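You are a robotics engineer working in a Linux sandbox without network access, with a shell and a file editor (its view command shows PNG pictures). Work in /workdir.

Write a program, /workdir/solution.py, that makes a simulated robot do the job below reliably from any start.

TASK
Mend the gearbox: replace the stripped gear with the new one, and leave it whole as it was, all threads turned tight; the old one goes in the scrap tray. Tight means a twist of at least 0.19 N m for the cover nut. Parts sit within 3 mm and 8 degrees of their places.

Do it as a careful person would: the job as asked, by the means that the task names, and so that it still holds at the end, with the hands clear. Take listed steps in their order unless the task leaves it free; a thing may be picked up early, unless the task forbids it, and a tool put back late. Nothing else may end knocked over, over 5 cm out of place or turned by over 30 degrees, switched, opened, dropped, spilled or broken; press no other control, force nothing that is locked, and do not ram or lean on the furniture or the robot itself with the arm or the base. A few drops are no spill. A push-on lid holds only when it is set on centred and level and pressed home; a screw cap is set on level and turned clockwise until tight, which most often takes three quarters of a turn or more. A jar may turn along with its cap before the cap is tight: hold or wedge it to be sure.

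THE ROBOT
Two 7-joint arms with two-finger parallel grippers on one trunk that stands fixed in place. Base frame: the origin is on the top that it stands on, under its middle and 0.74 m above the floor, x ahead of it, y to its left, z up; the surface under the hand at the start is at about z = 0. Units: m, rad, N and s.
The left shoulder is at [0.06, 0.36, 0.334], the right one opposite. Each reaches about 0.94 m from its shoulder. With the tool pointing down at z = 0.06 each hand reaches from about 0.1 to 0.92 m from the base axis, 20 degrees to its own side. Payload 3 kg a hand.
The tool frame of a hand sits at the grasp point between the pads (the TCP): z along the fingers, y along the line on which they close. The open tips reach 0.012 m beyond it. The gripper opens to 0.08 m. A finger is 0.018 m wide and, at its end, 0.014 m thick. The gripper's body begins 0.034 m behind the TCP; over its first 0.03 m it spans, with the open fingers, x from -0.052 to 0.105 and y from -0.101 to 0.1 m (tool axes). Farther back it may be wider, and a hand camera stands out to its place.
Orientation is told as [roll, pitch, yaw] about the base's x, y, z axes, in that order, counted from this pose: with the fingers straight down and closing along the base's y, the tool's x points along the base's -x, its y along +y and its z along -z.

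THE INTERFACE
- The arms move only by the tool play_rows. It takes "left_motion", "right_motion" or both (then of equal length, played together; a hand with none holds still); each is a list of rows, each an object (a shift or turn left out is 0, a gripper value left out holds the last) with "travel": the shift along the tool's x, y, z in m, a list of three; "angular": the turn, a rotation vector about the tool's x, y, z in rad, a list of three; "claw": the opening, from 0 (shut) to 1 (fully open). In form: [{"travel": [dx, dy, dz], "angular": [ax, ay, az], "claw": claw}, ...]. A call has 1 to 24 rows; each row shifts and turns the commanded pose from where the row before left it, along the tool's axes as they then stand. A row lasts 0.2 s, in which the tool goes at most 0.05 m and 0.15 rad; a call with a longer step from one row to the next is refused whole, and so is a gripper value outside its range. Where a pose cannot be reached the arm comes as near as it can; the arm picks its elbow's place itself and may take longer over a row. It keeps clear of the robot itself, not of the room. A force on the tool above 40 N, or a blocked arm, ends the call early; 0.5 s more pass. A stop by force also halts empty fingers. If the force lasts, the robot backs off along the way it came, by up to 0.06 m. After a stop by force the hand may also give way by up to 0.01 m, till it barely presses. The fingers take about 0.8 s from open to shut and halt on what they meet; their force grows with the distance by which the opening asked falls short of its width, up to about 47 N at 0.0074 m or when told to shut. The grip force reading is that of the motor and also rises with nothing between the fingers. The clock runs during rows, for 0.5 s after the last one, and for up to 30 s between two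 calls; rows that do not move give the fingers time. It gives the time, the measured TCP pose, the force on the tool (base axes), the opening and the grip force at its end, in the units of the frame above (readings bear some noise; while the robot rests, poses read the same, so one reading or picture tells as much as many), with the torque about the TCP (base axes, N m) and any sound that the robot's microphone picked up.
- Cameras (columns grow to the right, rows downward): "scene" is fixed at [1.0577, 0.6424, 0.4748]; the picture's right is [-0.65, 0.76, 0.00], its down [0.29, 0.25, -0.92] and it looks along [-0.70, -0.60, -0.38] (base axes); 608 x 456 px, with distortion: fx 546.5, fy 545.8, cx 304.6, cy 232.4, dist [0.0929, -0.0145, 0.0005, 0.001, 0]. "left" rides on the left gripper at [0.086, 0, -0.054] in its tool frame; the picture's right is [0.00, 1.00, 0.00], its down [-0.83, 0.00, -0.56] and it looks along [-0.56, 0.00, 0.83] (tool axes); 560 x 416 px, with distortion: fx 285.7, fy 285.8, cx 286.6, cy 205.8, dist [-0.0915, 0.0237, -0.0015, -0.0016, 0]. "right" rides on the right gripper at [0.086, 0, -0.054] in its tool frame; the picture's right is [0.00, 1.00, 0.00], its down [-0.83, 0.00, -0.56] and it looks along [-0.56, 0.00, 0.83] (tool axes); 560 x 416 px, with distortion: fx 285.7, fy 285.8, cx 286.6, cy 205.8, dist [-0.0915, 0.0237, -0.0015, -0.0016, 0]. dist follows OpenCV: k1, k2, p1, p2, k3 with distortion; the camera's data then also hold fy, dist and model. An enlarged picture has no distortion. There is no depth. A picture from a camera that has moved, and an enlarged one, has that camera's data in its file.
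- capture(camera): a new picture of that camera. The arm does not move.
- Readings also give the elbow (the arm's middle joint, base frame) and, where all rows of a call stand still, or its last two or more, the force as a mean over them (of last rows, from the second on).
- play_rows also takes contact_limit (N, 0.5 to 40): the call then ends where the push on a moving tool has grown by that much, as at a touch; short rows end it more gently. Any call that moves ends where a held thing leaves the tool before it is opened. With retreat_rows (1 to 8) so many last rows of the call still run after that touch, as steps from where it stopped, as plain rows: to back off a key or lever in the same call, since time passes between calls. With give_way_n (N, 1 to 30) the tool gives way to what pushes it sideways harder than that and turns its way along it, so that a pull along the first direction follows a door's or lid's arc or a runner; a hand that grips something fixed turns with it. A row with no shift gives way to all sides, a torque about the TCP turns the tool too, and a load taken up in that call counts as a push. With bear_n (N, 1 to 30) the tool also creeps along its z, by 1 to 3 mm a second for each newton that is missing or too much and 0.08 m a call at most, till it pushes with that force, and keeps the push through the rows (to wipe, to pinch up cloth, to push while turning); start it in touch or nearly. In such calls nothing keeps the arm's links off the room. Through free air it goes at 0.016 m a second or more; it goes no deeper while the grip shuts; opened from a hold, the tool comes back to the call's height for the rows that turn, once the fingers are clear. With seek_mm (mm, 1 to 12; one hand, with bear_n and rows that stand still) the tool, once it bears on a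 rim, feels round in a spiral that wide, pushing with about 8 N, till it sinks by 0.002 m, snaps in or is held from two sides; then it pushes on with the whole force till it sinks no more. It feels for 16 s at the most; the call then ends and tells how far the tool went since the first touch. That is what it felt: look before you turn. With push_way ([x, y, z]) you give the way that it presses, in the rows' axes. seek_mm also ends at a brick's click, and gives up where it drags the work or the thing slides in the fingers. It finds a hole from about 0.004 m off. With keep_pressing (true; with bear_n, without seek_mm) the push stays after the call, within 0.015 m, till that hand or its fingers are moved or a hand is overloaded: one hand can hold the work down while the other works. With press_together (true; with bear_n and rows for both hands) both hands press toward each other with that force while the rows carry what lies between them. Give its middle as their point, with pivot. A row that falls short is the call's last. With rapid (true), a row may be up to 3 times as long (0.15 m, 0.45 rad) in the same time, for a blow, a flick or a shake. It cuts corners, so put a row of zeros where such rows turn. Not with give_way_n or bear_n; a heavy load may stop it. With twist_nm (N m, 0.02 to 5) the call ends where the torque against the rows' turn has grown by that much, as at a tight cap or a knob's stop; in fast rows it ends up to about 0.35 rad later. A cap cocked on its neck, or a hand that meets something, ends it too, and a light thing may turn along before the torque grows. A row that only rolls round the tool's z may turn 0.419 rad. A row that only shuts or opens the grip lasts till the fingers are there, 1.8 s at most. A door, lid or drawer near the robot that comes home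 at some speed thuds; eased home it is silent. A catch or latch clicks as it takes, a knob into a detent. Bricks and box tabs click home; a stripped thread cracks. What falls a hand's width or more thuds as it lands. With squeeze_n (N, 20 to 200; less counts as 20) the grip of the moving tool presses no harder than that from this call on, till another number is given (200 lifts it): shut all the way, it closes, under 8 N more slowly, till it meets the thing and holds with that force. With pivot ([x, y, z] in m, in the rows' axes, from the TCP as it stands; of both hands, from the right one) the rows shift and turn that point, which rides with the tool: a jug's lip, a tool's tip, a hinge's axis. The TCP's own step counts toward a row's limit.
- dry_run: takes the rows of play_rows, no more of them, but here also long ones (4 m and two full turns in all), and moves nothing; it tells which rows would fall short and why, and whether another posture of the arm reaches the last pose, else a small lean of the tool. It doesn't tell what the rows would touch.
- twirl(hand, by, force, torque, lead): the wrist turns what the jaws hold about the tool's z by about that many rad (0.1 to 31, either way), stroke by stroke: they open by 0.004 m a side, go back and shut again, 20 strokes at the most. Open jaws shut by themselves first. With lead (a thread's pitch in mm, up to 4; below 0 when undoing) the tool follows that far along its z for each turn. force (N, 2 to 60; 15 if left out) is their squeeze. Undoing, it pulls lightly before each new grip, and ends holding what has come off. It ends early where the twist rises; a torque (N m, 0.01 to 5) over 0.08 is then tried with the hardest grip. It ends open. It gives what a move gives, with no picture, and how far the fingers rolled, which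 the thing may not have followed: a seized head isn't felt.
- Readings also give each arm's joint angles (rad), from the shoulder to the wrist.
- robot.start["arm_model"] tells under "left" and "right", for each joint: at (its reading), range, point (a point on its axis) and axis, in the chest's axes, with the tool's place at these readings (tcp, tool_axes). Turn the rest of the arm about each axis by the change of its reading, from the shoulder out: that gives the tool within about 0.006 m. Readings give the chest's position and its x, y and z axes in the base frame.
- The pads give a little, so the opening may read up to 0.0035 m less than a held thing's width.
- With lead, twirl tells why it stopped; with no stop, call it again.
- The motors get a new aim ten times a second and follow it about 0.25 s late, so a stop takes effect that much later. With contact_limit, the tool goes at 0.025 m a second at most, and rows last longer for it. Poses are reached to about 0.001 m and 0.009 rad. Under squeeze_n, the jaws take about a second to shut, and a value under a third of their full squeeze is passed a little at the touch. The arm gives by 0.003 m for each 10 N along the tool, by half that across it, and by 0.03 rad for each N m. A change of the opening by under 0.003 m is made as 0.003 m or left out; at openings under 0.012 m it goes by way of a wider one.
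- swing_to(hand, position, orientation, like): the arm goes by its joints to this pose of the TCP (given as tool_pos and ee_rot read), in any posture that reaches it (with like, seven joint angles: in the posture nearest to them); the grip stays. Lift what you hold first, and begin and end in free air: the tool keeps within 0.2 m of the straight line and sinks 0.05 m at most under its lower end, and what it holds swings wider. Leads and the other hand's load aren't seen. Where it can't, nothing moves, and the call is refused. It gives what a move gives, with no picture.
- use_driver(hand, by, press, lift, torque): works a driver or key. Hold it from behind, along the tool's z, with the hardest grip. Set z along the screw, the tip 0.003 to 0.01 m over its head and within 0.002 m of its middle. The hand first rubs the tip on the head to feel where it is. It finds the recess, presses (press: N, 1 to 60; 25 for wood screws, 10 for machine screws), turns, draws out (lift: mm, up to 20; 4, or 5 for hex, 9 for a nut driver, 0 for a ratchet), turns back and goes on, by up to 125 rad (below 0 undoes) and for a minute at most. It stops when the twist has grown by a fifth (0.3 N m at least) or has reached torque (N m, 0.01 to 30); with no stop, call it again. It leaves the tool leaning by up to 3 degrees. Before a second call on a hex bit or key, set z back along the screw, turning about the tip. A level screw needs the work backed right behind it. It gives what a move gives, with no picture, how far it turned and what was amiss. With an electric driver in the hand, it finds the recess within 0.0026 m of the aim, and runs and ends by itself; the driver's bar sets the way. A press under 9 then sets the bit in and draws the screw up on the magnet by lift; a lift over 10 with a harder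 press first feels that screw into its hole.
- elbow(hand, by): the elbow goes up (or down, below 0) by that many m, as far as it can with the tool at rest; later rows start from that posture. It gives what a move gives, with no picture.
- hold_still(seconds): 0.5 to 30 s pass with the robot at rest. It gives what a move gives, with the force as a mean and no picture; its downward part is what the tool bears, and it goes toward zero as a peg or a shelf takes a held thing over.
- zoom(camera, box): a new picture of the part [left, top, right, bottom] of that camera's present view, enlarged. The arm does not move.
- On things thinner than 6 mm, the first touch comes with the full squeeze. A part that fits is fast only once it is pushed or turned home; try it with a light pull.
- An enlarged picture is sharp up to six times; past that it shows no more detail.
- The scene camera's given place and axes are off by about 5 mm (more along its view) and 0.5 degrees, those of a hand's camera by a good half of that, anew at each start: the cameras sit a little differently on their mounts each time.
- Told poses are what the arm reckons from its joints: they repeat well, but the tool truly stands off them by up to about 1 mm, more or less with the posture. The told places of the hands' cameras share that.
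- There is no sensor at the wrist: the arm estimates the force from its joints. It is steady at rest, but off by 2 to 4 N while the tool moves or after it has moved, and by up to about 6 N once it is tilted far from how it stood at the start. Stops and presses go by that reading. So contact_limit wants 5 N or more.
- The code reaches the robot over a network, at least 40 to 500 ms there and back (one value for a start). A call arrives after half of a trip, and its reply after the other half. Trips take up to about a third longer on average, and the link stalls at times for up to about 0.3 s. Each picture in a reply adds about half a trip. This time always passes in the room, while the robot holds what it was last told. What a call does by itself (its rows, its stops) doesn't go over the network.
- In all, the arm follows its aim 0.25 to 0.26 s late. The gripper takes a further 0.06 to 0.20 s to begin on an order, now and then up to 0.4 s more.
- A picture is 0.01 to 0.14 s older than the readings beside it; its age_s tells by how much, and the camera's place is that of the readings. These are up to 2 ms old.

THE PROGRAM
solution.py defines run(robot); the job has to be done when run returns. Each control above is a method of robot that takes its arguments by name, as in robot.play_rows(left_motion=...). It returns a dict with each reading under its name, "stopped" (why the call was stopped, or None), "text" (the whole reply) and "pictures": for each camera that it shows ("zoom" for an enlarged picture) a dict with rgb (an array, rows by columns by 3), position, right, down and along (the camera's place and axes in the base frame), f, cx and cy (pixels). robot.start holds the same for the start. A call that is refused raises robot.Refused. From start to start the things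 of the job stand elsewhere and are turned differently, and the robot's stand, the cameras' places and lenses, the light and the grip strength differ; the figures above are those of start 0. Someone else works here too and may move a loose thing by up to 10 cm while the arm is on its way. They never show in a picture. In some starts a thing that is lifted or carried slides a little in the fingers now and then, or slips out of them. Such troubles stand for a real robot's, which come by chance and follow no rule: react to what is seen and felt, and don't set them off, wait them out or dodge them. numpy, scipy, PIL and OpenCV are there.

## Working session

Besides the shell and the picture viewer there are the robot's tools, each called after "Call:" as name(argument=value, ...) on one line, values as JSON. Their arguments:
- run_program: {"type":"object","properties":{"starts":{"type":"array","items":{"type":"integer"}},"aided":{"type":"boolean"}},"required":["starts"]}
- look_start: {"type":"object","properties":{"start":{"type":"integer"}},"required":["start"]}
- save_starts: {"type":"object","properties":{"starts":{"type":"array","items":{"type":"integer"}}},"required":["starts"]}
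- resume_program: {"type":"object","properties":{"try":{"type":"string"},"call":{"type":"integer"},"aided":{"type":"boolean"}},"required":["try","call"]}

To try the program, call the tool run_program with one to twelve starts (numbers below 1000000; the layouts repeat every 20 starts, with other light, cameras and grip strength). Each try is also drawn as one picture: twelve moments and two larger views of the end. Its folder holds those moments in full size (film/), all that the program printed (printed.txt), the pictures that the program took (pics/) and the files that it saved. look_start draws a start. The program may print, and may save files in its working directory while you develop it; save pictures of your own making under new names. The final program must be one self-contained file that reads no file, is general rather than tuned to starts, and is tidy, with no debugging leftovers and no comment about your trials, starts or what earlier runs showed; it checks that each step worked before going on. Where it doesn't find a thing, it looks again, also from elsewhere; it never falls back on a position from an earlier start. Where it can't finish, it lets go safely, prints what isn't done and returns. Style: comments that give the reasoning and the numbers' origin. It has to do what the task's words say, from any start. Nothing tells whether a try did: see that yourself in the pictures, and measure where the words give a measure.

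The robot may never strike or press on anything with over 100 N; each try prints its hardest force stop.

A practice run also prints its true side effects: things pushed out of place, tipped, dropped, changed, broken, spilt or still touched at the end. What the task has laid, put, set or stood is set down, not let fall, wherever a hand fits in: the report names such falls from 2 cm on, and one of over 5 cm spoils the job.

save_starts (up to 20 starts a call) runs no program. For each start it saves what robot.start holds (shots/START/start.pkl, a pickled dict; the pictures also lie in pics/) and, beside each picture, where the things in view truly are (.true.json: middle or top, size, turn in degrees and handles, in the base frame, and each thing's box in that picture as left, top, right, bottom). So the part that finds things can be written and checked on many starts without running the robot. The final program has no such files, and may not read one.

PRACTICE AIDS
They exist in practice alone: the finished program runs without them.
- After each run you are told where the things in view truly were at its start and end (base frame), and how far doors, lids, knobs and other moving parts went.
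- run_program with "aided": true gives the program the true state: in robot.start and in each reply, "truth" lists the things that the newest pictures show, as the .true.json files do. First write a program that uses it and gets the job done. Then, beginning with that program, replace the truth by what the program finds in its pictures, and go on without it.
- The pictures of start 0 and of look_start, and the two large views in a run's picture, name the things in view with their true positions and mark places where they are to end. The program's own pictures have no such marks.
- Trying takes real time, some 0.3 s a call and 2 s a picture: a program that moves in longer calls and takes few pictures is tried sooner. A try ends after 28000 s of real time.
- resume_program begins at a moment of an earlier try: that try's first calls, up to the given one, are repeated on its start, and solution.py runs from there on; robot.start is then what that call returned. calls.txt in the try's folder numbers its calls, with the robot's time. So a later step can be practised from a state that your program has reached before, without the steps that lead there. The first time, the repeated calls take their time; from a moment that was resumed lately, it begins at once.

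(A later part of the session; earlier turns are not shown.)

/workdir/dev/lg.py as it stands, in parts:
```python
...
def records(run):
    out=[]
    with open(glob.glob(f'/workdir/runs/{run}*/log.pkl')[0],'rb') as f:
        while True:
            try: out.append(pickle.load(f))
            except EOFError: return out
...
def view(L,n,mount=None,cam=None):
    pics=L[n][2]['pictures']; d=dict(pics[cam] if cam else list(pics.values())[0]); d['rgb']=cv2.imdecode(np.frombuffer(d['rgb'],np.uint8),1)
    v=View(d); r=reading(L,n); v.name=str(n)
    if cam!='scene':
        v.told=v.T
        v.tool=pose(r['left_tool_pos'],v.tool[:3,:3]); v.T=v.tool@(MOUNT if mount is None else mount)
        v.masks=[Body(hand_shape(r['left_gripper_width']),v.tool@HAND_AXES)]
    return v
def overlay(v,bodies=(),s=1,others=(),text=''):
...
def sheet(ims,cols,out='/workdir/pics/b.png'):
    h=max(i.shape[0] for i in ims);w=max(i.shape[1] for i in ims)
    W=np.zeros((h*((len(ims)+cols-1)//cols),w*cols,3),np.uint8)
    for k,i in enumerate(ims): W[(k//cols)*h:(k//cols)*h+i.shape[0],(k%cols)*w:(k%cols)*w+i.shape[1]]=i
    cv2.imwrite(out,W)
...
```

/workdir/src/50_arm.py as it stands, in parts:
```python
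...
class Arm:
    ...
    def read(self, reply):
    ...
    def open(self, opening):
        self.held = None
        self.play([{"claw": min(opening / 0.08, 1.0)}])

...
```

Call:
run_program(starts=[0,1,3,4,6,7,8,9,10,11,12,13], aided=true)

```text
start 0: the program ran to its end; ended at 922 s after 434 calls; force stops 0; side effects: none; picture: runs/013_start0/film.png
truly, at the start (base frame, m): new gear middle [0.621, 0.221, 0.017], turned -67.0 degrees; output gear middle [0.563, 0.113, 0.083], turned -180.0 degrees; gearbox cover middle [0.59, 0.113, 0.106], turned -180.0 degrees; cover nut middle [0.664, 0.113, 0.114], turned -180.0 degrees; cover nut middle [0.516, 0.113, 0.114], turned -180.0 degrees; stripped gear middle [0.599, 0.111, 0.078], turned -180.0 degrees; scrap tray top [0.16, 0.125, 0.015], turned -180.0 degrees; gearbox leaflet middle [0.459, -0.274, 0.133], turned 179.0 degrees; gearbox frame middle [0.59, 0.113, 0.062], turned -180.0 degrees; gearbox kit board middle [0.45, 0.03, 0.011], turned -180.0 degrees; duster middle [0.939, 0.107, 0.017], its own corners [[0.971, 0.078, 0.001], [0.849, 0.043, 0.004], [0.849, 0.072, 0.001], [0.983, 0.212, 0.002]], 33% lying open
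truly, at the end (base frame, m): new gear middle [0.599, 0.113, 0.078], turned -120.0 degrees; output gear middle [0.563, 0.113, 0.083], turned -175.0 degrees; gearbox cover middle [0.59, 0.113, 0.105], turned 180.0 degrees; cover nut middle [0.664, 0.113, 0.114], turned 58.0 degrees; cover nut middle [0.516, 0.113, 0.114], turned -84.0 degrees; stripped gear middle [0.162, 0.116, 0.032], turned 104.0 degrees; scrap tray top [0.16, 0.125, 0.015], turned -180.0 degrees; gearbox frame middle [0.59, 0.113, 0.062], turned -180.0 degrees; gearbox kit board middle [0.45, 0.03, 0.011], turned -180.0 degrees; gearbox leaflet middle [0.459, -0.274, 0.133], turned 179.0 degrees; duster middle [0.939, 0.107, 0.017], its own corners [[0.971, 0.078, 0.001], [0.849, 0.043, 0.004], [0.849, 0.072, 0.001], [0.983, 0.212, 0.002]], 33% lying open
Done: find the things.
Done: take the first nut off.
Done: take the second nut off.
Done: take the cover off.
Done: take the output gear out.
Done: put the stripped gear in the tray.
Done: fit the new gear.
Done: fit the output gear.
Done: fit the cover.
Done: screw the first nut tight.
Done: screw the second nut tight.
calls 434 cpu 51

start 1: the program ran to its end; ended at 744 s after 360 calls; force stops 0; side effects: none; picture: runs/013_start1/film.png
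truly, at the start (base frame, m): new gear middle [0.784, 0.217, 0.022], turned -166.0 degrees; output gear middle [0.563, 0.113, 0.083], turned 180.0 degrees; gearbox cover middle [0.59, 0.113, 0.106], turned 180.0 degrees; cover nut middle [0.664, 0.113, 0.114], turned -180.0 degrees; cover nut middle [0.516, 0.113, 0.114], turned -180.0 degrees; stripped gear middle [0.599, 0.111, 0.078], turned 180.0 degrees; scrap tray top [0.16, 0.125, 0.015], turned 180.0 degrees; gearbox leaflet middle [0.547, -0.276, 0.133], turned -174.0 degrees; gearbox frame middle [0.59, 0.113, 0.062], turned 180.0 degrees; gearbox kit board middle [0.45, 0.03, 0.011], turned 180.0 degrees
truly, at the end (base frame, m): new gear middle [0.599, 0.113, 0.078], turned 75.0 degrees; output gear middle [0.562, 0.113, 0.083], turned 166.0 degrees; gearbox cover middle [0.59, 0.114, 0.105], turned 180.0 degrees; cover nut middle [0.664, 0.113, 0.114], turned 39.0 degrees; cover nut middle [0.516, 0.113, 0.114], turned 44.0 degrees; stripped gear middle [0.163, 0.114, 0.032], turned 120.0 degrees; scrap tray top [0.16, 0.125, 0.015], turned 180.0 degrees; gearbox frame middle [0.59, 0.113, 0.062], turned 180.0 degrees; gearbox kit board middle [0.45, 0.03, 0.011], turned 180.0 degrees; gearbox leaflet middle [0.547, -0.276, 0.133], turned -174.0 degrees; duster middle [0.939, 0.106, 0.017], its own corners [[0.972, 0.078, 0.001], [0.849, 0.043, 0.004], [0.849, 0.072, 0.001], [0.983, 0.211, 0.002]], 33% lying open
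Done: find the things.
Done: take the first nut off.
Done: take the second nut off.
Done: take the cover off.
Done: take the output gear out.
Done: put the stripped gear in the tray.
Done: fit the new gear.
Done: fit the output gear.
Done: fit the cover.
Done: screw the first nut tight.
Done: screw the second nut tight.
calls 360 cpu 45

start 3: the program ran to its end; ended at 701 s after 349 calls; force stops 0; side effects: none; picture: runs/013_start3/film.png
truly, at the start (base frame, m): new gear middle [0.624, 0.219, 0.017], turned 117.0 degrees; output gear middle [0.563, 0.113, 0.083], turned -180.0 degrees; gearbox cover middle [0.59, 0.113, 0.106], turned -180.0 degrees; cover nut middle [0.664, 0.113, 0.114], turned -180.0 degrees; cover nut middle [0.516, 0.113, 0.114], turned -180.0 degrees; stripped gear middle [0.599, 0.111, 0.078], turned -180.0 degrees; scrap tray top [0.16, 0.125, 0.015], turned -180.0 degrees; gearbox leaflet middle [0.551, -0.283, 0.133], turned 174.0 degrees; gearbox frame middle [0.59, 0.113, 0.062], turned -180.0 degrees
truly, at the end (base frame, m): new gear middle [0.599, 0.115, 0.078], turned 89.0 degrees; output gear middle [0.563, 0.116, 0.083], turned 172.0 degrees; gearbox cover middle [0.59, 0.115, 0.105], turned 179.0 degrees; cover nut middle [0.664, 0.114, 0.114], turned 42.0 degrees; cover nut middle [0.516, 0.116, 0.114], turned 46.0 degrees; stripped gear middle [0.165, 0.121, 0.032], turned 75.0 degrees; scrap tray top [0.16, 0.125, 0.015], turned -180.0 degrees; gearbox frame middle [0.59, 0.115, 0.062], turned 179.0 degrees; gearbox kit board middle [0.45, 0.03, 0.011], turned -180.0 degrees; gearbox leaflet middle [0.551, -0.283, 0.133], turned 174.0 degrees; duster middle [0.939, 0.107, 0.017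], its own corners [[0.971, 0.078, 0.001], [0.849, 0.043, 0.004], [0.849, 0.072, 0.001], [0.983, 0.212, 0.002]], 33% lying open
Done: find the things.
Done: take the first nut off.
Done: take the second nut off.
Done: take the cover off.
Done: take the output gear out.
Done: put the stripped gear in the tray.
Done: fit the new gear.
Done: fit the output gear.
Done: fit the cover.
Done: screw the first nut tight.
Done: screw the second nut tight.
calls 349 cpu 54

start 4: the program ran to its end; ended at 279 s after 129 calls; force stops 0; side effects: none; picture: runs/013_start4/film.png
truly, at the start (base frame, m): new gear middle [0.784, 0.188, 0.028], turned 163.0 degrees; output gear middle [0.563, 0.113, 0.083], turned -180.0 degrees; gearbox cover middle [0.59, 0.113, 0.106], turned 180.0 degrees; cover nut middle [0.664, 0.113, 0.114], turned -180.0 degrees; cover nut middle [0.516, 0.113, 0.114], turned -180.0 degrees; stripped gear middle [0.599, 0.111, 0.078], turned -180.0 degrees; gearbox leaflet middle [0.489, -0.274, 0.133], turned 172.0 degrees; gearbox kit board middle [0.45, 0.03, 0.011], turned -180.0 degrees; gearbox frame middle [0.59, 0.113, 0.062], turned 180.0 degrees
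truly, at the end (base frame, m): new gear middle [0.784, 0.188, 0.028], turned 163.0 degrees; output gear middle [0.563, 0.113, 0.083], turned -180.0 degrees; gearbox cover middle [0.59, 0.113, 0.106], turned -180.0 degrees; cover nut middle [0.631, 0.081, 0.034], turned 102.0 degrees; cover nut middle [0.471, 0.005, 0.023], turned 30.0 degrees; stripped gear middle [0.6, 0.111, 0.078], turned -180.0 degrees; gearbox frame middle [0.59, 0.113, 0.062], turned -180.0 degrees; gearbox kit board middle [0.45, 0.03, 0.011], turned -180.0 degrees; gearbox leaflet middle [0.489, -0.274, 0.133], turned 172.0 degrees; scrap tray middle [0.16, 0.125, 0.025], turned -180.0 degrees
Done: find the things.
Done: take the first nut off.
The second nut has slipped out of the fingers.
Stopped, because there is no room for the hand at the second nut. Not done: take the second nut off; take the cover off; take the output gear out; put the stripped gear in the tray; fit the new gear; fit the output gear; fit the cover; screw the first nut tight; screw the second nut tight.
calls 129 cpu 41

start 6: the program ran to its end; ended at 725 s after 353 calls; force stops 0; side effects: none; picture: runs/013_start6/film.png
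truly, at the start (base frame, m): new gear middle [0.63, 0.229, 0.017], turned -40.0 degrees; output gear middle [0.563, 0.113, 0.083], turned -180.0 degrees; gearbox cover middle [0.59, 0.113, 0.106], turned 180.0 degrees; cover nut middle [0.664, 0.113, 0.114], turned -180.0 degrees; cover nut middle [0.516, 0.113, 0.114], turned -180.0 degrees; stripped gear middle [0.599, 0.111, 0.078], turned -180.0 degrees; scrap tray top [0.16, 0.125, 0.015], turned -180.0 degrees; gearbox frame middle [0.59, 0.113, 0.062], turned 180.0 degrees; gearbox leaflet middle [0.379, -0.256, 0.133], turned -178.0 degrees; gearbox kit board middle [0.45, 0.03, 0.011], turned -180.0 degrees
truly, at the end (base frame, m): new gear middle [0.6, 0.113, 0.078], turned 0.0 degrees; output gear middle [0.563, 0.113, 0.083], turned 180.0 degrees; gearbox cover middle [0.59, 0.113, 0.105], turned 180.0 degrees; cover nut middle [0.664, 0.113, 0.114], turned 30.0 degrees; cover nut middle [0.516, 0.113, 0.114], turned 48.0 degrees; stripped gear middle [0.162, 0.114, 0.032], turned 106.0 degrees; scrap tray top [0.16, 0.125, 0.015], turned -180.0 degrees; gearbox frame middle [0.59, 0.113, 0.062], turned 180.0 degrees; gearbox kit board middle [0.45, 0.03, 0.011], turned -180.0 degrees; gearbox leaflet middle [0.379, -0.256, 0.133], turned -178.0 degrees; duster middle [0.939, 0.106, 0.017], its own corners [[0.972, 0.078, 0.001], [0.849, 0.043, 0.004], [0.849, 0.072, 0.001], [0.983, 0.211, 0.002]], 33% lying open
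Done: find the things.
Done: take the first nut off.
Done: take the second nut off.
Done: take the cover off.
Done: take the output gear out.
Done: put the stripped gear in the tray.
Done: fit the new gear.
Done: fit the output gear.
Done: fit the cover.
Done: screw the first nut tight.
Done: screw the second nut tight.
calls 353 cpu 50

start 7: the program ran to its end; ended at 707 s after 354 calls; force stops 0; side effects: none; picture: runs/013_start7/film.png
truly, at the start (base frame, m): new gear middle [0.75, 0.084, 0.028], turned 77.0 degrees; output gear middle [0.563, 0.113, 0.083], turned -180.0 degrees; gearbox cover middle [0.59, 0.113, 0.106], turned 180.0 degrees; cover nut middle [0.664, 0.113, 0.114], turned -180.0 degrees; cover nut middle [0.516, 0.113, 0.114], turned -180.0 degrees; stripped gear middle [0.599, 0.111, 0.078], turned -180.0 degrees; scrap tray top [0.16, 0.125, 0.015], turned -180.0 degrees; gearbox leaflet middle [0.423, -0.274, 0.133], turned -178.0 degrees; gearbox frame middle [0.59, 0.113, 0.062], turned 180.0 degrees; gearbox kit board middle [0.45, 0.03, 0.011], turned -180.0 degrees
truly, at the end (base frame, m): new gear middle [0.6, 0.113, 0.078], turned 74.0 degrees; output gear middle [0.563, 0.113, 0.083], turned -2.0 degrees; gearbox cover middle [0.59, 0.113, 0.105], turned 180.0 degrees; cover nut middle [0.664, 0.113, 0.114], turned 35.0 degrees; cover nut middle [0.516, 0.113, 0.114], turned 41.0 degrees; stripped gear middle [0.166, 0.12, 0.032], turned -60.0 degrees; scrap tray top [0.16, 0.125, 0.015], turned 180.0 degrees; gearbox frame middle [0.59, 0.113, 0.062], turned 180.0 degrees; gearbox kit board middle [0.45, 0.03, 0.011], turned 180.0 degrees; gearbox leaflet middle [0.423, -0.274, 0.133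], turned -178.0 degrees; duster middle [0.939, 0.106, 0.017], its own corners [[0.972, 0.078, 0.001], [0.849, 0.043, 0.004], [0.849, 0.072, 0.001], [0.983, 0.211, 0.002]], 33% lying open
Done: find the things.
Done: take the first nut off.
Done: take the second nut off.
Done: take the cover off.
Done: take the output gear out.
Done: put the stripped gear in the tray.
Done: fit the new gear.
Done: fit the output gear.
Done: fit the cover.
Done: screw the first nut tight.
Done: screw the second nut tight.
calls 354 cpu 60

start 8: the program ran to its end; ended at 1156 s after 560 calls; force stops 0; side effects: none; picture: runs/013_start8/film.png
truly, at the start (base frame, m): new gear middle [0.807, 0.184, 0.028], turned -86.0 degrees; output gear middle [0.613, 0.113, 0.083], turned -180.0 degrees; gearbox cover middle [0.64, 0.113, 0.106], turned 180.0 degrees; cover nut middle [0.714, 0.113, 0.114], turned -180.0 degrees; cover nut middle [0.566, 0.113, 0.114], turned -180.0 degrees; stripped gear middle [0.649, 0.111, 0.078], turned -180.0 degrees; scrap tray top [0.21, 0.125, 0.015], turned -180.0 degrees; gearbox leaflet middle [0.553, -0.285, 0.133], turned 174.0 degrees; gearbox kit board middle [0.5, 0.03, 0.011], turned -180.0 degrees; gearbox frame middle [0.64, 0.113, 0.062], turned 180.0 degrees
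truly, at the end (base frame, m): new gear middle [0.649, 0.114, 0.078], turned -105.0 degrees; output gear middle [0.612, 0.114, 0.083], turned 13.0 degrees; gearbox cover middle [0.64, 0.114, 0.105], turned 179.0 degrees; cover nut middle [0.713, 0.113, 0.114], turned 34.0 degrees; cover nut middle [0.565, 0.114, 0.114], turned 121.0 degrees; stripped gear middle [0.207, 0.117, 0.032], turned 116.0 degrees; scrap tray top [0.21, 0.125, 0.015], turned 180.0 degrees; gearbox frame middle [0.639, 0.114, 0.062], turned 180.0 degrees; gearbox kit board middle [0.5, 0.03, 0.011], turned 180.0 degrees; gearbox leaflet middle [0.553, -0.285, 0.133], turned 174.0 degrees; duster middle [0.989, 0.106, 0.017], its own corners [[1.022, 0.078, 0.001], [0.899, 0.043, 0.004], [0.899, 0.072, 0.001], [1.033, 0.211, 0.002]], 33% lying open
Done: find the things.
Done: take the first nut off.
Done: take the second nut off.
Done: take the cover off.
Done: take the output gear out.
Done: put the stripped gear in the tray.
Done: fit the new gear.
Done: fit the output gear.
Done: fit the cover.
Done: screw the first nut tight.
Done: screw the second nut tight.
calls 560 cpu 74

start 9: the program ran to its end; ended at 559 s after 250 calls; force stops 0; side effects: none; picture: runs/013_start9/film.png
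truly, at the start (base frame, m): new gear middle [0.737, 0.183, 0.028], turned 180.0 degrees; output gear middle [0.563, 0.113, 0.083], turned -180.0 degrees; gearbox cover middle [0.59, 0.113, 0.106], turned 180.0 degrees; cover nut middle [0.664, 0.113, 0.114], turned -180.0 degrees; cover nut middle [0.516, 0.113, 0.114], turned -180.0 degrees; stripped gear middle [0.599, 0.111, 0.078], turned -180.0 degrees; scrap tray top [0.16, 0.125, 0.015], turned -180.0 degrees; gearbox leaflet middle [0.458, -0.291, 0.133], turned 174.0 degrees; gearbox frame middle [0.59, 0.113, 0.062], turned 180.0 degrees; gearbox kit board middle [0.45, 0.03, 0.011], turned -180.0 degrees
truly, at the end (base frame, m): new gear middle [0.6, 0.113, 0.078], turned 165.0 degrees; output gear middle [0.564, 0.113, 0.083], turned 172.0 degrees; gearbox cover middle [0.59, 0.113, 0.106], turned 180.0 degrees; cover nut middle [0.47, 0.003, 0.023], turned 31.0 degrees; cover nut middle [0.647, -0.035, 0.023], turned 117.0 degrees; stripped gear middle [0.159, 0.117, 0.032], turned 106.0 degrees; scrap tray top [0.16, 0.125, 0.015], turned 180.0 degrees; gearbox frame middle [0.59, 0.113, 0.062], turned 180.0 degrees; gearbox kit board middle [0.45, 0.03, 0.011], turned 180.0 degrees; gearbox leaflet middle [0.458, -0.291, 0.133], turned 174.0 degrees; scrap tray middle [0.16, 0.125, 0.025], turned 180.0 degrees
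Done: find the things.
Done: take the first nut off.
Done: take the second nut off.
Done: take the cover off.
Done: take the output gear out.
Done: put the stripped gear in the tray.
Done: fit the new gear.
Done: fit the output gear.
Done: fit the cover.
Stopped, because there is no room for the hand at the first nut. Not done: screw the first nut tight; screw the second nut tight.
calls 250 cpu 56

start 10: the program ran to its end; ended at 453 s after 215 calls; force stops 0; side effects: none; picture: runs/013_start10/film.png
truly, at the start (base frame, m): new gear middle [0.771, 0.106, 0.028], turned -76.0 degrees; output gear middle [0.563, 0.113, 0.083], turned 180.0 degrees; gearbox cover middle [0.59, 0.113, 0.106], turned -180.0 degrees; cover nut middle [0.664, 0.113, 0.114], turned -180.0 degrees; cover nut middle [0.516, 0.113, 0.114], turned -180.0 degrees; stripped gear middle [0.6, 0.111, 0.078], turned 180.0 degrees; gearbox leaflet middle [0.498, -0.264, 0.133], turned 175.0 degrees; gearbox frame middle [0.59, 0.113, 0.062], turned -180.0 degrees; gearbox kit board middle [0.45, 0.03, 0.011], turned -180.0 degrees
truly, at the end (base frame, m): new gear middle [0.771, 0.106, 0.028], turned -76.0 degrees; output gear middle [0.563, 0.113, 0.091], turned -175.0 degrees; gearbox cover middle [0.711, -0.031, 0.021], turned 30.0 degrees; cover nut middle [0.542, -0.044, 0.023], turned 115.0 degrees; cover nut middle [0.471, 0.004, 0.023], turned 32.0 degrees; stripped gear middle [0.6, 0.111, 0.078], turned -178.0 degrees; scrap tray top [0.16, 0.125, 0.015], turned 180.0 degrees; gearbox frame middle [0.59, 0.113, 0.062], turned -180.0 degrees; duster middle [0.939, 0.106, 0.017], its own corners [[0.972, 0.078, 0.001], [0.849, 0.043, 0.004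], [0.849, 0.072, 0.001], [0.983, 0.211, 0.002]], 33% lying open; gearbox leaflet middle [0.498, -0.264, 0.133], turned 175.0 degrees; gearbox kit board middle [0.45, 0.03, 0.011], turned -180.0 degrees
Done: find the things.
Done: take the first nut off.
The second nut has slipped out of the fingers.
The second nut has slipped out of the fingers.
Done: take the second nut off.
Done: take the cover off.
The output gear has slipped out of the fingers.
Stopped, because the output gear is nowhere to be seen. Not done: take the output gear out; put the stripped gear in the tray; fit the new gear; fit the output gear; fit the cover; screw the first nut tight; screw the second nut tight.
calls 215 cpu 86

start 11: the program ran to its end; ended at 710 s after 338 calls; force stops 0; side effects: none; picture: runs/013_start11/film.png
truly, at the start (base frame, m): new gear middle [0.782, 0.174, 0.028], turned 10.0 degrees; output gear middle [0.563, 0.113, 0.083], turned -180.0 degrees; gearbox cover middle [0.59, 0.113, 0.106], turned 180.0 degrees; cover nut middle [0.664, 0.113, 0.114], turned -180.0 degrees; cover nut middle [0.516, 0.113, 0.114], turned -180.0 degrees; stripped gear middle [0.599, 0.111, 0.078], turned -180.0 degrees; gearbox leaflet middle [0.516, -0.29, 0.133], turned -176.0 degrees; gearbox frame middle [0.59, 0.113, 0.062], turned 180.0 degrees; gearbox kit board middle [0.45, 0.03, 0.011], turned -180.0 degrees
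truly, at the end (base frame, m): new gear middle [0.599, 0.114, 0.078], turned -14.0 degrees; output gear middle [0.563, 0.114, 0.083], turned 172.0 degrees; gearbox cover middle [0.59, 0.114, 0.105], turned 180.0 degrees; cover nut middle [0.664, 0.113, 0.114], turned 40.0 degrees; cover nut middle [0.516, 0.113, 0.114], turned 49.0 degrees; stripped gear middle [0.162, 0.117, 0.032], turned 106.0 degrees; scrap tray top [0.16, 0.125, 0.015], turned 180.0 degrees; gearbox frame middle [0.59, 0.113, 0.062], turned -180.0 degrees; gearbox kit board middle [0.45, 0.03, 0.011], turned 180.0 degrees; gearbox leaflet middle [0.516, -0.29, 0.133], turned -176.0 degrees; duster middle [0.939, 0.106, 0.017], its own corners [[0.972, 0.078, 0.001], [0.849, 0.043, 0.004], [0.849, 0.072, 0.001], [0.983, 0.211, 0.002]], 33% lying open
Done: find the things.
Done: take the first nut off.
Done: take the second nut off.
Done: take the cover off.
Done: take the output gear out.
Done: put the stripped gear in the tray.
Done: fit the new gear.
Done: fit the output gear.
Done: fit the cover.
Done: screw the first nut tight.
Done: screw the second nut tight.
calls 338 cpu 50

start 12: the program ran to its end; ended at 1086 s after 543 calls; force stops 0; side effects: none; picture: runs/013_start12/film.png
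truly, at the start (base frame, m): new gear middle [0.741, 0.201, 0.025], turned 159.0 degrees; output gear middle [0.563, 0.113, 0.083], turned 180.0 degrees; gearbox cover middle [0.59, 0.113, 0.106], turned 180.0 degrees; cover nut middle [0.664, 0.113, 0.114], turned -180.0 degrees; cover nut middle [0.516, 0.113, 0.114], turned -180.0 degrees; stripped gear middle [0.599, 0.111, 0.078], turned 180.0 degrees; scrap tray top [0.16, 0.125, 0.015], turned 180.0 degrees; gearbox leaflet middle [0.496, -0.282, 0.133], turned -173.0 degrees; gearbox frame middle [0.59, 0.113, 0.062], turned 180.0 degrees; gearbox kit board middle [0.45, 0.03, 0.011], turned 180.0 degrees
truly, at the end (base frame, m): new gear middle [0.598, 0.114, 0.078], turned 44.0 degrees; output gear middle [0.561, 0.114, 0.083], turned 175.0 degrees; gearbox cover middle [0.589, 0.114, 0.105], turned 179.0 degrees; cover nut middle [0.662, 0.113, 0.114], turned 36.0 degrees; cover nut middle [0.514, 0.115, 0.114], turned 143.0 degrees; stripped gear middle [0.161, 0.115, 0.032], turned 75.0 degrees; scrap tray top [0.161, 0.125, 0.015], turned 180.0 degrees; gearbox frame middle [0.588, 0.114, 0.062], turned 179.0 degrees; gearbox kit board middle [0.451, 0.03, 0.011], turned 180.0 degrees; gearbox leaflet middle [0.496, -0.282, 0.133], turned -173.0 degrees; duster middle [0.939, 0.106, 0.017], its own corners [[0.972, 0.078, 0.001], [0.849, 0.043, 0.004], [0.849, 0.072, 0.001], [0.983, 0.211, 0.002]], 33% lying open
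Done: find the things.
Done: take the first nut off.
Done: take the second nut off.
Done: take the cover off.
Done: take the output gear out.
Done: put the stripped gear in the tray.
Done: fit the new gear.
Done: fit the output gear.
Done: fit the cover.
Done: screw the first nut tight.
Done: screw the second nut tight.
calls 543 cpu 66

start 13: the program ran to its end; ended at 399 s after 174 calls; force stops 0; side effects: none; picture: runs/013_start13/film.png
truly, at the start (base frame, m): new gear middle [0.829, 0.098, 0.028], turned -30.0 degrees; output gear middle [0.613, 0.113, 0.083], turned -180.0 degrees; gearbox cover middle [0.64, 0.113, 0.106], turned 180.0 degrees; cover nut middle [0.714, 0.113, 0.114], turned -180.0 degrees; cover nut middle [0.566, 0.113, 0.114], turned -180.0 degrees; stripped gear middle [0.649, 0.111, 0.078], turned -180.0 degrees; scrap tray top [0.21, 0.125, 0.015], turned -180.0 degrees; gearbox leaflet middle [0.59, -0.251, 0.133], turned -179.0 degrees; gearbox kit board middle [0.5, 0.03, 0.011], turned -180.0 degrees; gearbox frame middle [0.64, 0.113, 0.062], turned 180.0 degrees
truly, at the end (base frame, m): new gear middle [0.829, 0.098, 0.028], turned -30.0 degrees; output gear middle [0.613, 0.113, 0.083], turned -179.0 degrees; gearbox cover middle [0.434, 0.041, 0.021], turned 90.0 degrees; cover nut middle [0.578, -0.042, 0.023], turned -118.0 degrees; cover nut middle [0.518, 0.005, 0.023], turned 32.0 degrees; stripped gear middle [0.65, 0.111, 0.078], turned -180.0 degrees; scrap tray top [0.21, 0.125, 0.015], turned 180.0 degrees; gearbox frame middle [0.64, 0.113, 0.062], turned -180.0 degrees; duster middle [0.989, 0.106, 0.017], its own corners [[1.022, 0.078, 0.001], [0.899, 0.043, 0.004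], [0.899, 0.072, 0.001], [1.033, 0.211, 0.002]], 33% lying open; gearbox kit board middle [0.5, 0.03, 0.011], turned 180.0 degrees; gearbox leaflet middle [0.59, -0.251, 0.133], turned -179.0 degrees
Done: find the things.
Done: take the first nut off.
Done: take the second nut off.
Done: take the cover off.
The output gear has slipped out of the fingers.
Stopped, because the output gear is nowhere to be seen. Not done: take the output gear out; put the stripped gear in the tray; fit the new gear; fit the output gear; fit the cover; screw the first nut tight; screw the second nut tight.
calls 174 cpu 56
```

```bash
cd /workdir; f(){ grep -v "unscrew\]" runs/013_start$1/log.txt | sed 's/bring>//; s/stopped in row/STOP/; s/(left hand).*//' | cut -c1-165; }; echo == 4; f 4 | tail -32; echo == 9; f 9 | tail -8; echo == 13; f 13 | tail -48 | head -30
```

```text
== 4
      refine<see first nut 0.76 at [469.82   2.9   11.84] head 73.8 lean 1.4 | in tool [ 0.75 -0.4  63.46]
73 [take>approach] rows 17 | t 166 p 663.8 111.7 165.7 r 0.000 0.002 -0.693 F -0 -0 -2 Tz 0.01 w 0.0406 q7 -0.161 
74 [take>approach>see] zoom {'camera': 'left', 'box': [193, 167, 361, 291]}
      refine<see second nut 0.66 at [662.52 112.68 104.04] head 15.2 lean 0.0 | in tool [ 1.39 -0.02 61.66]
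75 [take] rows 3 | t 168 p 662.4 112.3 148.1 r 0.000 0.002 -0.702 F 1 0 -1 Tz 0.07 w 0.0406 q7 -0.161 
76 [take] rows 8 conta=12 | t 170 p 662.0 113.2 122.8 r 0.000 0.002 -0.702 F 0 -1 1 Tz 0.06 w 0.0406 q7 -0.152 
77 [take>centre_on] rows 1 | t 171 p 662.1 113.2 123.1 r 0.000 0.002 -0.702 F 0 -1 1 Tz 0.05 w 0.0406 q7 -0.152 
78 [take>centre_on] zoom {'camera': 'left', 'box': [191, 251, 366, 381]}
79 [take>centre_on] rows 8 | t 173 p 662.4 113.1 123.0 r -0.004 0.004 2.442 F 1 -0 -2 Tz -0.2 w 0.0406 q7 -3.005 
80 [take>centre_on] zoom {'camera': 'left', 'box': [192, 249, 368, 380]}
      refine<centre_on second nut 0.62 at [663.84 111.6  102.48] head 16.0 lean 0.0 | in tool [-2.43 -0.09 20.61]
81 [take>centre_on] rows 3 | t 176 p 663.4 111.6 121.1 r -0.002 0.003 2.447 F 1 2 -2 Tz -0.06 w 0.0406 q7 -3.0 
82 [take] rows 1 squee=200 | t 177 p 663.6 111.8 121.2 r -0.002 0.003 2.447 F 1 2 -1 Tz 0.03 w 0.024 q7 -3.0 
116 [take] rows 4 conta=12 | t 256 p 664.0 111.8 136.6 r 0.002 0.003 1.393 F 0 -2 -2 Tz -0.16 w 0.0247 q7 1.754 
117 [park] rows 24 | t 261 p 612.9 12.1 164.6 r 0.004 0.000 -0.466 F 1 1 -2 Tz -0.29 w 0.0 q7 0.232 heard: thud STOP 16 
118 [park] rows 3 | t 262 p 612.9 12.1 164.7 r 0.004 0.002 -0.463 F 0 2 -2 Tz -0.25 w 0.0 q7 0.234 
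119 [search>look_out] rows 5 | t 264 p 579.0 33.4 259.9 r -0.004 -0.004 -0.567 F -0 -1 -1 Tz -0.16 w 0.0799 q7 0.075 
120 [search>look_out] capture {'camera': 'left'}
121 [search] zoom {'camera': 'left', 'box': [439, 5, 532, 74]}
      find<search second nut 0.05 at [629.24 239.99  22.45] head -52.4 lean 82.0 | in tool [ 68.66 202.   236.79]
122 [search] zoom {'camera': 'left', 'box': [460, 4, 553, 73]}
      find<search second nut 0.05 at [643.79 251.71  20.45] head -116.5 lean 91.8 | in tool [ 62.71 219.7  238.73]
123 [search] zoom {'camera': 'left', 'box': [418, 0, 511, 69]}
      find<search second nut 0.00 at [602.9  208.96  31.67] head 18.8 lean 84.8 | in tool [ 74.26 161.65 227.67]
124 [search>look_out] rows 7 | t 272 p 470.0 120.1 299.5 r 0.003 -0.002 0.002 F 2 -1 -1 Tz -0.08 w 0.0799 q7 0.476 
125 [search>look_out] capture {'camera': 'left'}
126 [search] zoom {'camera': 'left', 'box': [280, 74, 373, 143]}
      find<search second nut 0.29 at [472.82 175.01 -14.53] head 135.0 lean 99.8 | in tool [ -2.89  53.54 314.27]
127 [search] zoom {'camera': 'left', 'box': [284, 12, 378, 81]}
      find<search second nut 0.51 at [411.06 154.31  24.36] head 26.4 lean 81.8 | in tool [ 58.95  33.12 275.27]
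128 [withdraw] rows 1 | t 278 p 469.9 120.1 299.5 r 0.003 -0.002 0.002 F 2 -1 -1 Tz -0.08 w 0.0799 q7 0.475 
129 [withdraw] rows 3 | t 279 p 469.8 120.2 280.1 r 0.003 -0.002 0.002 F 0 1 -2 Tz 0.03 w 0.0799 q7 0.482 
== 9
246 [take>approach>search] zoom {'camera': 'left', 'box': [281, 80, 375, 149]}
      find<search first nut 0.38 at [481.48 189.64  28.51] head 62.4 lean 97.6 | in tool [-12.45  69.58 271.64]
247 [take>approach>search] zoom {'camera': 'left', 'box': [283, 59, 376, 128]}
      find<search first nut 0.33 at [448.6  189.4   28.98] head 95.2 lean 97.6 | in tool [ 20.42  69.5  271.32]
248 [take>approach>search] zoom {'camera': 'left', 'box': [286, 23, 379, 92]}
      find<search first nut 0.51 at [410.62 188.93  31.34] head 23.0 lean 97.7 | in tool [ 58.42  69.22 269.13]
249 [withdraw] rows 1 | t 557 p 470.7 120.3 300.3 r -0.002 0.004 0.004 F 2 2 1 Tz -0.27 w 0.08 q7 0.511 
250 [withdraw] rows 3 | t 559 p 470.9 120.1 280.6 r -0.002 0.004 0.004 F -1 0 0 Tz -0.14 w 0.08 q7 0.513 
== 13
135 [park>set_down>see] zoom {'camera': 'left', 'box': [208, 182, 362, 296]}
      refine<see second nut 0.66 at [579.33 -41.8   12.35] head -102.9 lean 2.2 | in tool [ 2.04  0.91 63.65]
136 [take>approach] rows 21 | t 321 p 636.5 112.3 161.8 r -0.002 -0.002 -0.007 F 0 -0 4 Tz 0.18 w 0.0375 q7 0.475 
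137 [take>approach>see] zoom {'camera': 'left', 'box': [52, 1, 515, 345]}
      refine<see cover 0.65 at [640.88 113.09  96.09] head 0.1 lean 0.0 | in tool [-4.29  0.86 65.71]
138 [take] rows 3 | t 323 p 636.8 113.3 141.2 r 0.005 0.004 0.002 F -1 1 2 Tz 0.07 w 0.0375 q7 0.49 
139 [take] rows 8 conta=12 | t 326 p 637.4 112.8 116.2 r -0.002 0.000 0.004 F -2 -1 4 Tz 0.15 w 0.0375 q7 0.494 
140 [take] rows 1 squee=40 | t 327 p 637.3 112.8 116.3 r -0.002 0.000 0.002 F -1 -1 4 Tz 0.13 w 0.0219 q7 0.494 
141 [take] rows 7 conta=12 | t 329 p 636.7 112.6 138.3 r -0.002 0.000 0.002 F 1 1 -1 Tz -0.17 w 0.0219 q7 0.487 
142 [park] rows 20 | t 334 p 433.9 43.7 75.7 r -0.002 -0.003 -1.569 F 0 1 1 Tz 0.09 w 0.0219 q7 -0.618 
143 [park>set_down>see_held] capture {'camera': 'left'}
      refine<see_held cover 0.59 at [434.16  39.74  55.42] head -90.1 lean 0.4 | in tool [-3.92  0.27 20.29]
144 [park>set_down] rows 11 conta=6 | t 338 p 433.7 43.6 35.6 r 0.003 0.003 -1.571 F -0 -1 3 Tz 0.16 w 0.0219 q7 -0.539 
145 [park>set_down] rows 12 conta=6 | t 340 p 433.7 43.9 31.3 r 0.003 0.002 -1.571 F 2 0 2 Tz 0.16 w 0.0219 q7 -0.534 STOP 5 
146 [park>set_down] rows 3 | t 341 p 433.6 43.8 31.3 r 0.003 0.003 -1.571 F 2 0 2 Tz 0.16 w 0.0219 q7 -0.532 
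147 [park>set_down>let_go] rows 1 | t 342 p 433.6 43.8 31.3 r 0.003 0.003 -1.571 F 2 0 3 Tz 0.17 w 0.038 q7 -0.532 
148 [park>set_down>let_go] rows 5 | t 344 p 433.8 44.0 76.0 r 0.003 0.003 -1.571 F -0 1 0 Tz -0.13 w 0.038 q7 -0.607 
149 [park>set_down>see] zoom {'camera': 'left', 'box': [51, 3, 515, 347]}
      refine<see cover 0.57 at [433.9   40.74  11.  ] head -90.0 lean 0.4 | in tool [-3.61 -0.16 64.98]
      find<see cover 0.57 at [433.91  40.73  11.01] head -90.0 lean 0.3 | in tool [-3.61 -0.15 64.98]
150 [take>approach] rows 20 | t 351 p 613.7 113.1 137.3 r -0.002 0.006 -0.004 F -1 1 3 Tz 0.02 w 0.038 q7 0.496 
151 [take>approach>see] zoom {'camera': 'left', 'box': [182, 143, 384, 293]}
      refine<see output gear 0.85 at [613.7  113.24  70.61] head 7.0 lean 0.0 | in tool [-0.26  0.21 66.69]
152 [take] rows 3 | t 353 p 613.8 113.6 117.8 r 0.000 -0.002 0.122 F -2 0 2 Tz 0.11 w 0.038 q7 0.623 
153 [take] rows 8 conta=12 | t 355 p 613.3 113.3 92.9 r 0.000 0.000 0.122 F -0 -0 2 Tz 0.16 w 0.038 q7 0.632 
154 [take] rows 1 squee=40 | t 357 p 613.2 113.0 93.0 r 0.000 0.000 0.122 F -1 1 2 Tz 0.12 w 0.02 q7 0.632 
155 [take] rows 13 conta=12 | t 359 p 613.8 112.9 134.7 r 0.000 -0.002 0.122 F -2 1 0 Tz -0.13 w 0.0044 q7 0.618 STOP 11 
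156 [take] rows 3 | t 361 p 613.7 113.0 134.7 r 0.000 -0.002 0.122 F -2 0 1 Tz -0.08 w 0.0 q7 0.616 
157 [search>look_out] rows 8 | t 363 p 577.2 129.5 260.2 r 0.000 0.001 -0.421 F -0 0 1 Tz -0.13 w 0.0796 q7 0.031 
158 [search>look_out] capture {'camera': 'left'}
```

```bash
cd /workdir; f(){ grep -v "unscrew\]" runs/013_start$1/log.txt | sed 's/bring>//; s/stopped in row/STOP/; s/(left hand).*//' | cut -c1-150; }; echo == 9; f 9 | grep -A8 "^23[0-9]" | grep -v zoom | head -24; echo == 10; f 10 | grep -B4 -A3 "w 0.0 \|w 0.00[0-9]* " | grep -v zoom | head -50; for s in 0 8 12; do echo == $s; grep -o "^[0-9]* \[[^]]*\]" runs/013_start$s/log.txt | awk '{print $2}' | sed 's/.*>//' | uniq -c | awk '{printf "%s%s ", $2,$1}' | tr -d ']' | cut -c1-2500 | tail -c 900; echo; done
```

```text
== 9
      refine<see first nut 0.65 at [711.61   3.22  12.37] head -135.3 lean 1.6 | in tool [ 0.34  0.15 63.43]
231 [take] rows 3 | t 521 p 711.0 3.0 56.5 r 0.000 -0.002 2.351 F 1 1 2 Tz 0.03 w 0.0409 q7 -3.157 
232 [take] rows 8 conta=12 | t 524 p 712.0 3.0 31.3 r 0.000 0.005 2.351 F -1 2 1 Tz -0.06 w 0.0409 q7 -3.156 
233 [take] rows 1 squee=40 | t 525 p 711.9 3.0 31.2 r 0.000 0.005 2.351 F -1 2 1 Tz -0.06 w 0.0 q7 -3.156 
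234 [take] rows 1 | t 526 p 711.9 3.0 31.2 r 0.000 0.005 2.351 F -1 2 1 Tz -0.05 w 0.0401 q7 -3.156 
235 [take] rows 5 | t 528 p 711.8 3.5 76.2 r 0.000 0.005 2.351 F -2 1 0 Tz -0.08 w 0.0401 q7 -3.159 
236 [take>approach] rows 3 | t 530 p 711.8 3.6 76.0 r 0.000 0.005 2.351 F -2 1 -0 Tz -0.08 w 0.0401 q7 -3.159 
      refine<see first nut 0.02 at [722.02  -5.02  18.21] head -129.3 lean 36.2 | in tool [13.08 -1.25 57.84]
      find<see first nut 0.00 at [725.31  -4.03  10.13] head -138.1 lean 10.9 | in tool [14.66 -4.29 65.92]
238 [ake>approach>search>look_out] rows 24 | t 537 p 684.0 18.2 241.2 r -0.005 0.005 -1.187 F 0 -0 1 Tz -0.2 w 0.08 q7 -0.614 
239 [ake>approach>search>look_out] rows 7 | t 539 p 676.8 21.6 260.3 r 0.003 0.000 -0.503 F 0 -1 -1 Tz -0.28 w 0.08 q7 0.035 
240 [ake>approach>search>look_out] capture {'camera': 'left'}
      find<search first nut 0.38 at [658.74 -59.23  -1.67] head -106.3 lean 108.8 | in tool [-23.38 -80.14 261.76]
      find<search first nut 0.00 at [ 506.27 -123.78    2.93] head 104.9 lean 57.3 | in tool [  79.19 -210.13  256.96]
      find<search first nut 0.00 at [697.38 247.67   6.5 ] head 28.4 lean 6.5 | in tool [ 90.56 207.46 254.37]
244 [ake>approach>search>look_out] rows 9 | t 549 p 470.6 120.4 300.3 r -0.002 0.004 0.004 F 2 2 1 Tz -0.25 w 0.08 q7 0.513 
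== 10
108 [take>centre_on] rows 3 | t 246 p 664.1 112.1 121.7 r 0.002 0.000 2.445 F -1 1 -0 Tz -0.11 w 0.0406 q7 -2.985 
109 [take] rows 1 squee=200 | t 247 p 664.4 112.3 121.8 r 0.000 0.000 2.445 F 1 2 -0 Tz -0.12 w 0.0243 q7 -2.986 
143 [take] rows 4 conta=12 | t 318 p 664.0 112.3 136.5 r -0.006 -0.004 1.393 F -1 1 1 Tz -0.08 w 0.0246 q7 1.789 
144 [park] rows 24 | t 324 p 592.8 -48.7 165.0 r 0.000 0.004 -1.613 F -0 1 -2 Tz -0.19 w 0.0246 q7 -0.709 
145 [park] rows 7 | t 326 p 590.0 -55.8 78.3 r 0.000 0.002 -1.747 F 1 -1 0 Tz 0.05 w 0.0 q7 -0.782 heard: thud STOP 5 
146 [park] rows 3 | t 327 p 589.9 -55.7 78.4 r -0.002 0.002 -1.747 F 1 -1 1 Tz -0.04 w 0.0 q7 -0.782 
147 [search>look_out] rows 14 | t 331 p 557.8 -19.9 260.1 r 0.000 -0.002 -0.649 F -1 0 -0 Tz -0.02 w 0.0798 q7 0.119 
148 [search>look_out] capture {'camera': 'left'}
--
152 [take] rows 3 | t 337 p 590.3 -54.2 55.3 r 0.004 0.003 -1.595 F -1 0 0 Tz -0.13 w 0.0423 q7 -0.634 
153 [take] rows 8 conta=12 | t 339 p 590.7 -54.5 31.1 r 0.004 0.003 -1.595 F 0 -0 -0 Tz -0.07 w 0.0423 q7 -0.625 
154 [take] rows 1 squee=40 | t 340 p 590.9 -54.4 31.0 r -0.006 0.000 -1.595 F -1 -0 0 Tz -0.12 w 0.0244 q7 -0.634 
155 [take] rows 6 conta=12 | t 342 p 590.6 -54.5 50.8 r -0.006 0.000 -1.595 F 0 0 1 Tz -0.19 w 0.0244 q7 -0.641 
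156 [park] rows 23 | t 345 p 589.4 -42.7 165.4 r -0.016 0.012 -2.472 F 0 -1 0 Tz -0.07 w 0.0038 q7 -1.508 heard: thud STOP 12 
157 [park] rows 3 | t 346 p 589.5 -42.5 165.4 r -0.017 0.012 -2.472 F 0 -1 -0 Tz -0.12 w 0.0 q7 -1.508 
158 [search>look_out] rows 16 | t 350 p 557.0 -18.2 260.3 r 0.002 0.000 -0.646 F 0 0 1 Tz -0.28 w 0.0796 q7 0.122 
159 [search>look_out] capture {'camera': 'left'}
--
      refine<see output gear 0.83 at [563.34 112.01  70.87] head 6.8 lean 0.0 | in tool [ 0.37  0.48 67.53]
192 [take] rows 4 | t 407 p 563.3 111.9 118.7 r -0.004 0.000 3.000 F -1 -0 -1 Tz -0.08 w 0.038 q7 -2.363 
193 [take] rows 8 conta=12 | t 409 p 563.2 111.7 93.3 r -0.004 0.000 3.000 F 0 1 1 Tz -0.03 w 0.038 q7 -2.328 
194 [take] rows 1 squee=40 | t 411 p 562.9 112.2 93.4 r -0.004 0.000 3.002 F 2 2 1 Tz 0.01 w 0.0202 q7 -2.328 
195 [take] rows 13 conta=12 | t 413 p 563.1 111.8 132.1 r -0.004 0.000 3.002 F 0 -0 0 Tz -0.09 w 0.0046 q7 -2.381 STOP 10 
196 [take] rows 3 | t 414 p 563.1 111.9 132.0 r -0.004 0.000 3.002 F 1 0 0 Tz -0.09 w 0.0 q7 -2.381 
197 [search>look_out] rows 24 | t 420 p 527.6 129.4 260.0 r -0.002 0.000 -0.455 F 1 1 -2 Tz -0.13 w 0.0794 q7 0.009 
198 [search>look_out] rows 1 | t 420 p 527.6 129.4 260.0 r -0.002 0.000 -0.457 F 1 1 -2 Tz -0.13 w 0.0794 q7 0.007 
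199 [search>look_out] capture {'camera': 'left'}
== 0
et_down3 let_go2 see1 approach1 see1 approach1 see1 take4 scrap1 see1 see_held1 set_down3 let_go2 see1 inspect1 see_frame1 see_pinion1 approach1 see1 take4 over_seat1 see_frame1 see_held1 over_seat1 fit_in3 let_go2 inspect1 see_frame1 see1 see_pinion1 approach1 see1 take4 over_seat1 see_frame1 see_held1 over_seat1 fit_in3 let_go2 inspect1 see_frame1 see1 approach1 see1 take4 over_seat1 see_frame1 see_held1 over_seat1 fit_in2 let_go2 inspect1 see_frame1 see1 approach1 see1 take4 over_seat2 see_frame1 see_held1 over_seat1 screw_on5 centre_on5 run_down31 screw_on1 inspect1 see_frame1 see1 approach1 see1 take2 centre_on5 take1 unscrew33 take1 over_seat1 see_frame1 see_held1 over_seat1 screw_on5 centre_on5 run_down31 screw_on1 inspect1 see_frame1 see1 approach1 see1 take4 over_seat1 see_frame1 see_held1 over_seat1 screw_on5 centre_on5 run_down31 screw_on1 inspect1 see_frame1 see1 [withdraw2 

== 8
inspect1 see_frame1 see1 see_pinion1 approach1 see1 take4 over_seat1 see_frame1 see_held1 over_seat1 fit_in3 let_go2 inspect1 see_frame1 see1 approach1 see1 take4 over_seat1 see_frame1 see_held1 over_seat1 fit_in3 over_seat1 see_frame1 see_held1 over_seat1 fit_in2 let_go2 inspect1 see_frame1 see1 approach1 see1 take4 over_seat2 see_frame1 see_held1 over_seat1 screw_on5 centre_on5 run_down41 screw_on1 inspect1 see_frame1 see1 approach1 see1 take2 centre_on5 take1 unscrew33 take1 over_seat1 see_frame1 see_held1 over_seat1 screw_on5 centre_on5 run_down36 screw_on1 inspect1 see_frame1 see1 approach1 see1 take2 centre_on5 take1 unscrew33 take1 over_seat1 see_frame1 see_held1 over_seat1 screw_on5 centre_on5 run_down31 screw_on1 inspect1 see_frame1 see1 approach2 see1 take4 over_seat1 see_frame1 see_held1 over_seat1 screw_on5 centre_on5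 run_down36 screw_on1 inspect1 see_frame1 see1 [withdraw2 

== 12
t1 see_frame1 see_held1 over_seat1 fit_in3 let_go2 inspect1 see_frame1 see1 see_pinion1 approach1 see1 take4 over_seat1 see_frame1 see_held1 over_seat1 fit_in3 let_go2 inspect1 see_frame1 see1 approach1 see1 take4 over_seat1 see_frame1 see_held1 over_seat1 fit_in2 let_go2 inspect1 see_frame1 see1 approach1 see1 take4 over_seat1 see_frame1 see_held1 over_seat1 screw_on5 centre_on5 run_down31 screw_on1 inspect1 see_frame1 see1 approach1 see1 take2 centre_on5 take1 unscrew33 take1 over_seat1 see_frame1 see_held1 over_seat1 screw_on5 centre_on5 run_down31 screw_on1 inspect1 see_frame1 see1 approach1 see1 take2 centre_on5 take1 unscrew33 take1 over_seat1 see_frame1 see_held1 over_seat1 screw_on5 centre_on5 run_down31 screw_on1 inspect1 see_frame1 see1 approach1 see1 take4 over_seat2 see_frame1 see_held1 over_seat1 screw_on5 centre_on5 run_down31 screw_on1 inspect1 see_frame1 see1 [withdraw2 
```

View /workdir/runs/013_start4/film.png

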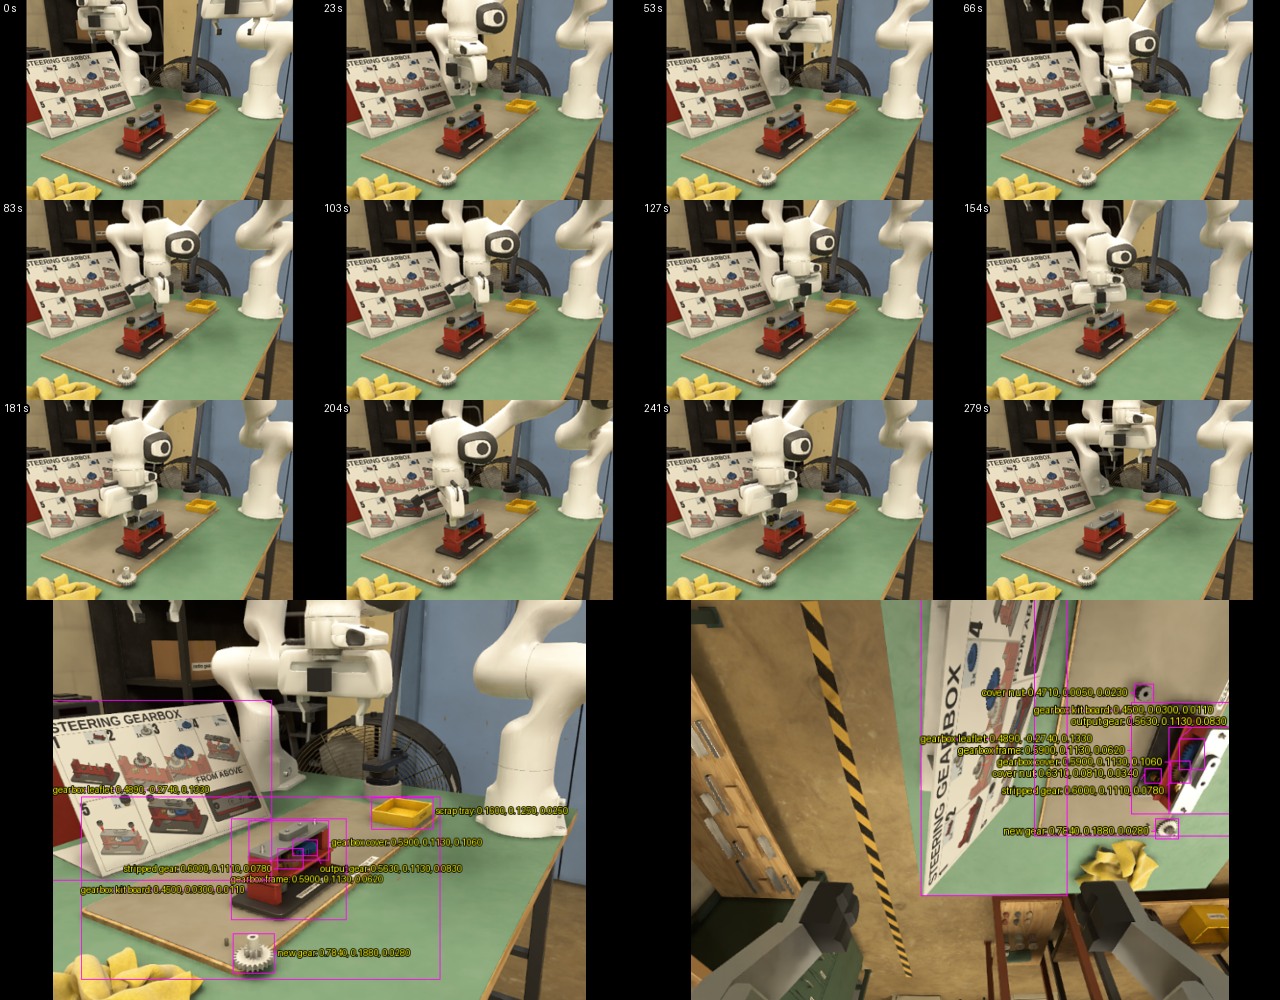

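```bash
cd /workdir; cat > /tmp/a.py <<'E'
exec(open('/workdir/dev/lg.py').read().split("if __name__")[0])
L=records('013_start4'); M=records('013_start9'); N=records('013_start10')
sheet([overlay(view(L,n)) for n in (120,125,127)]+[overlay(view(M,n)) for n in (240,241,248)]+[overlay(view(N,n)) for n in (148,159,199)],3)
E
python3 /tmp/a.py
```

```text
(no output)
```

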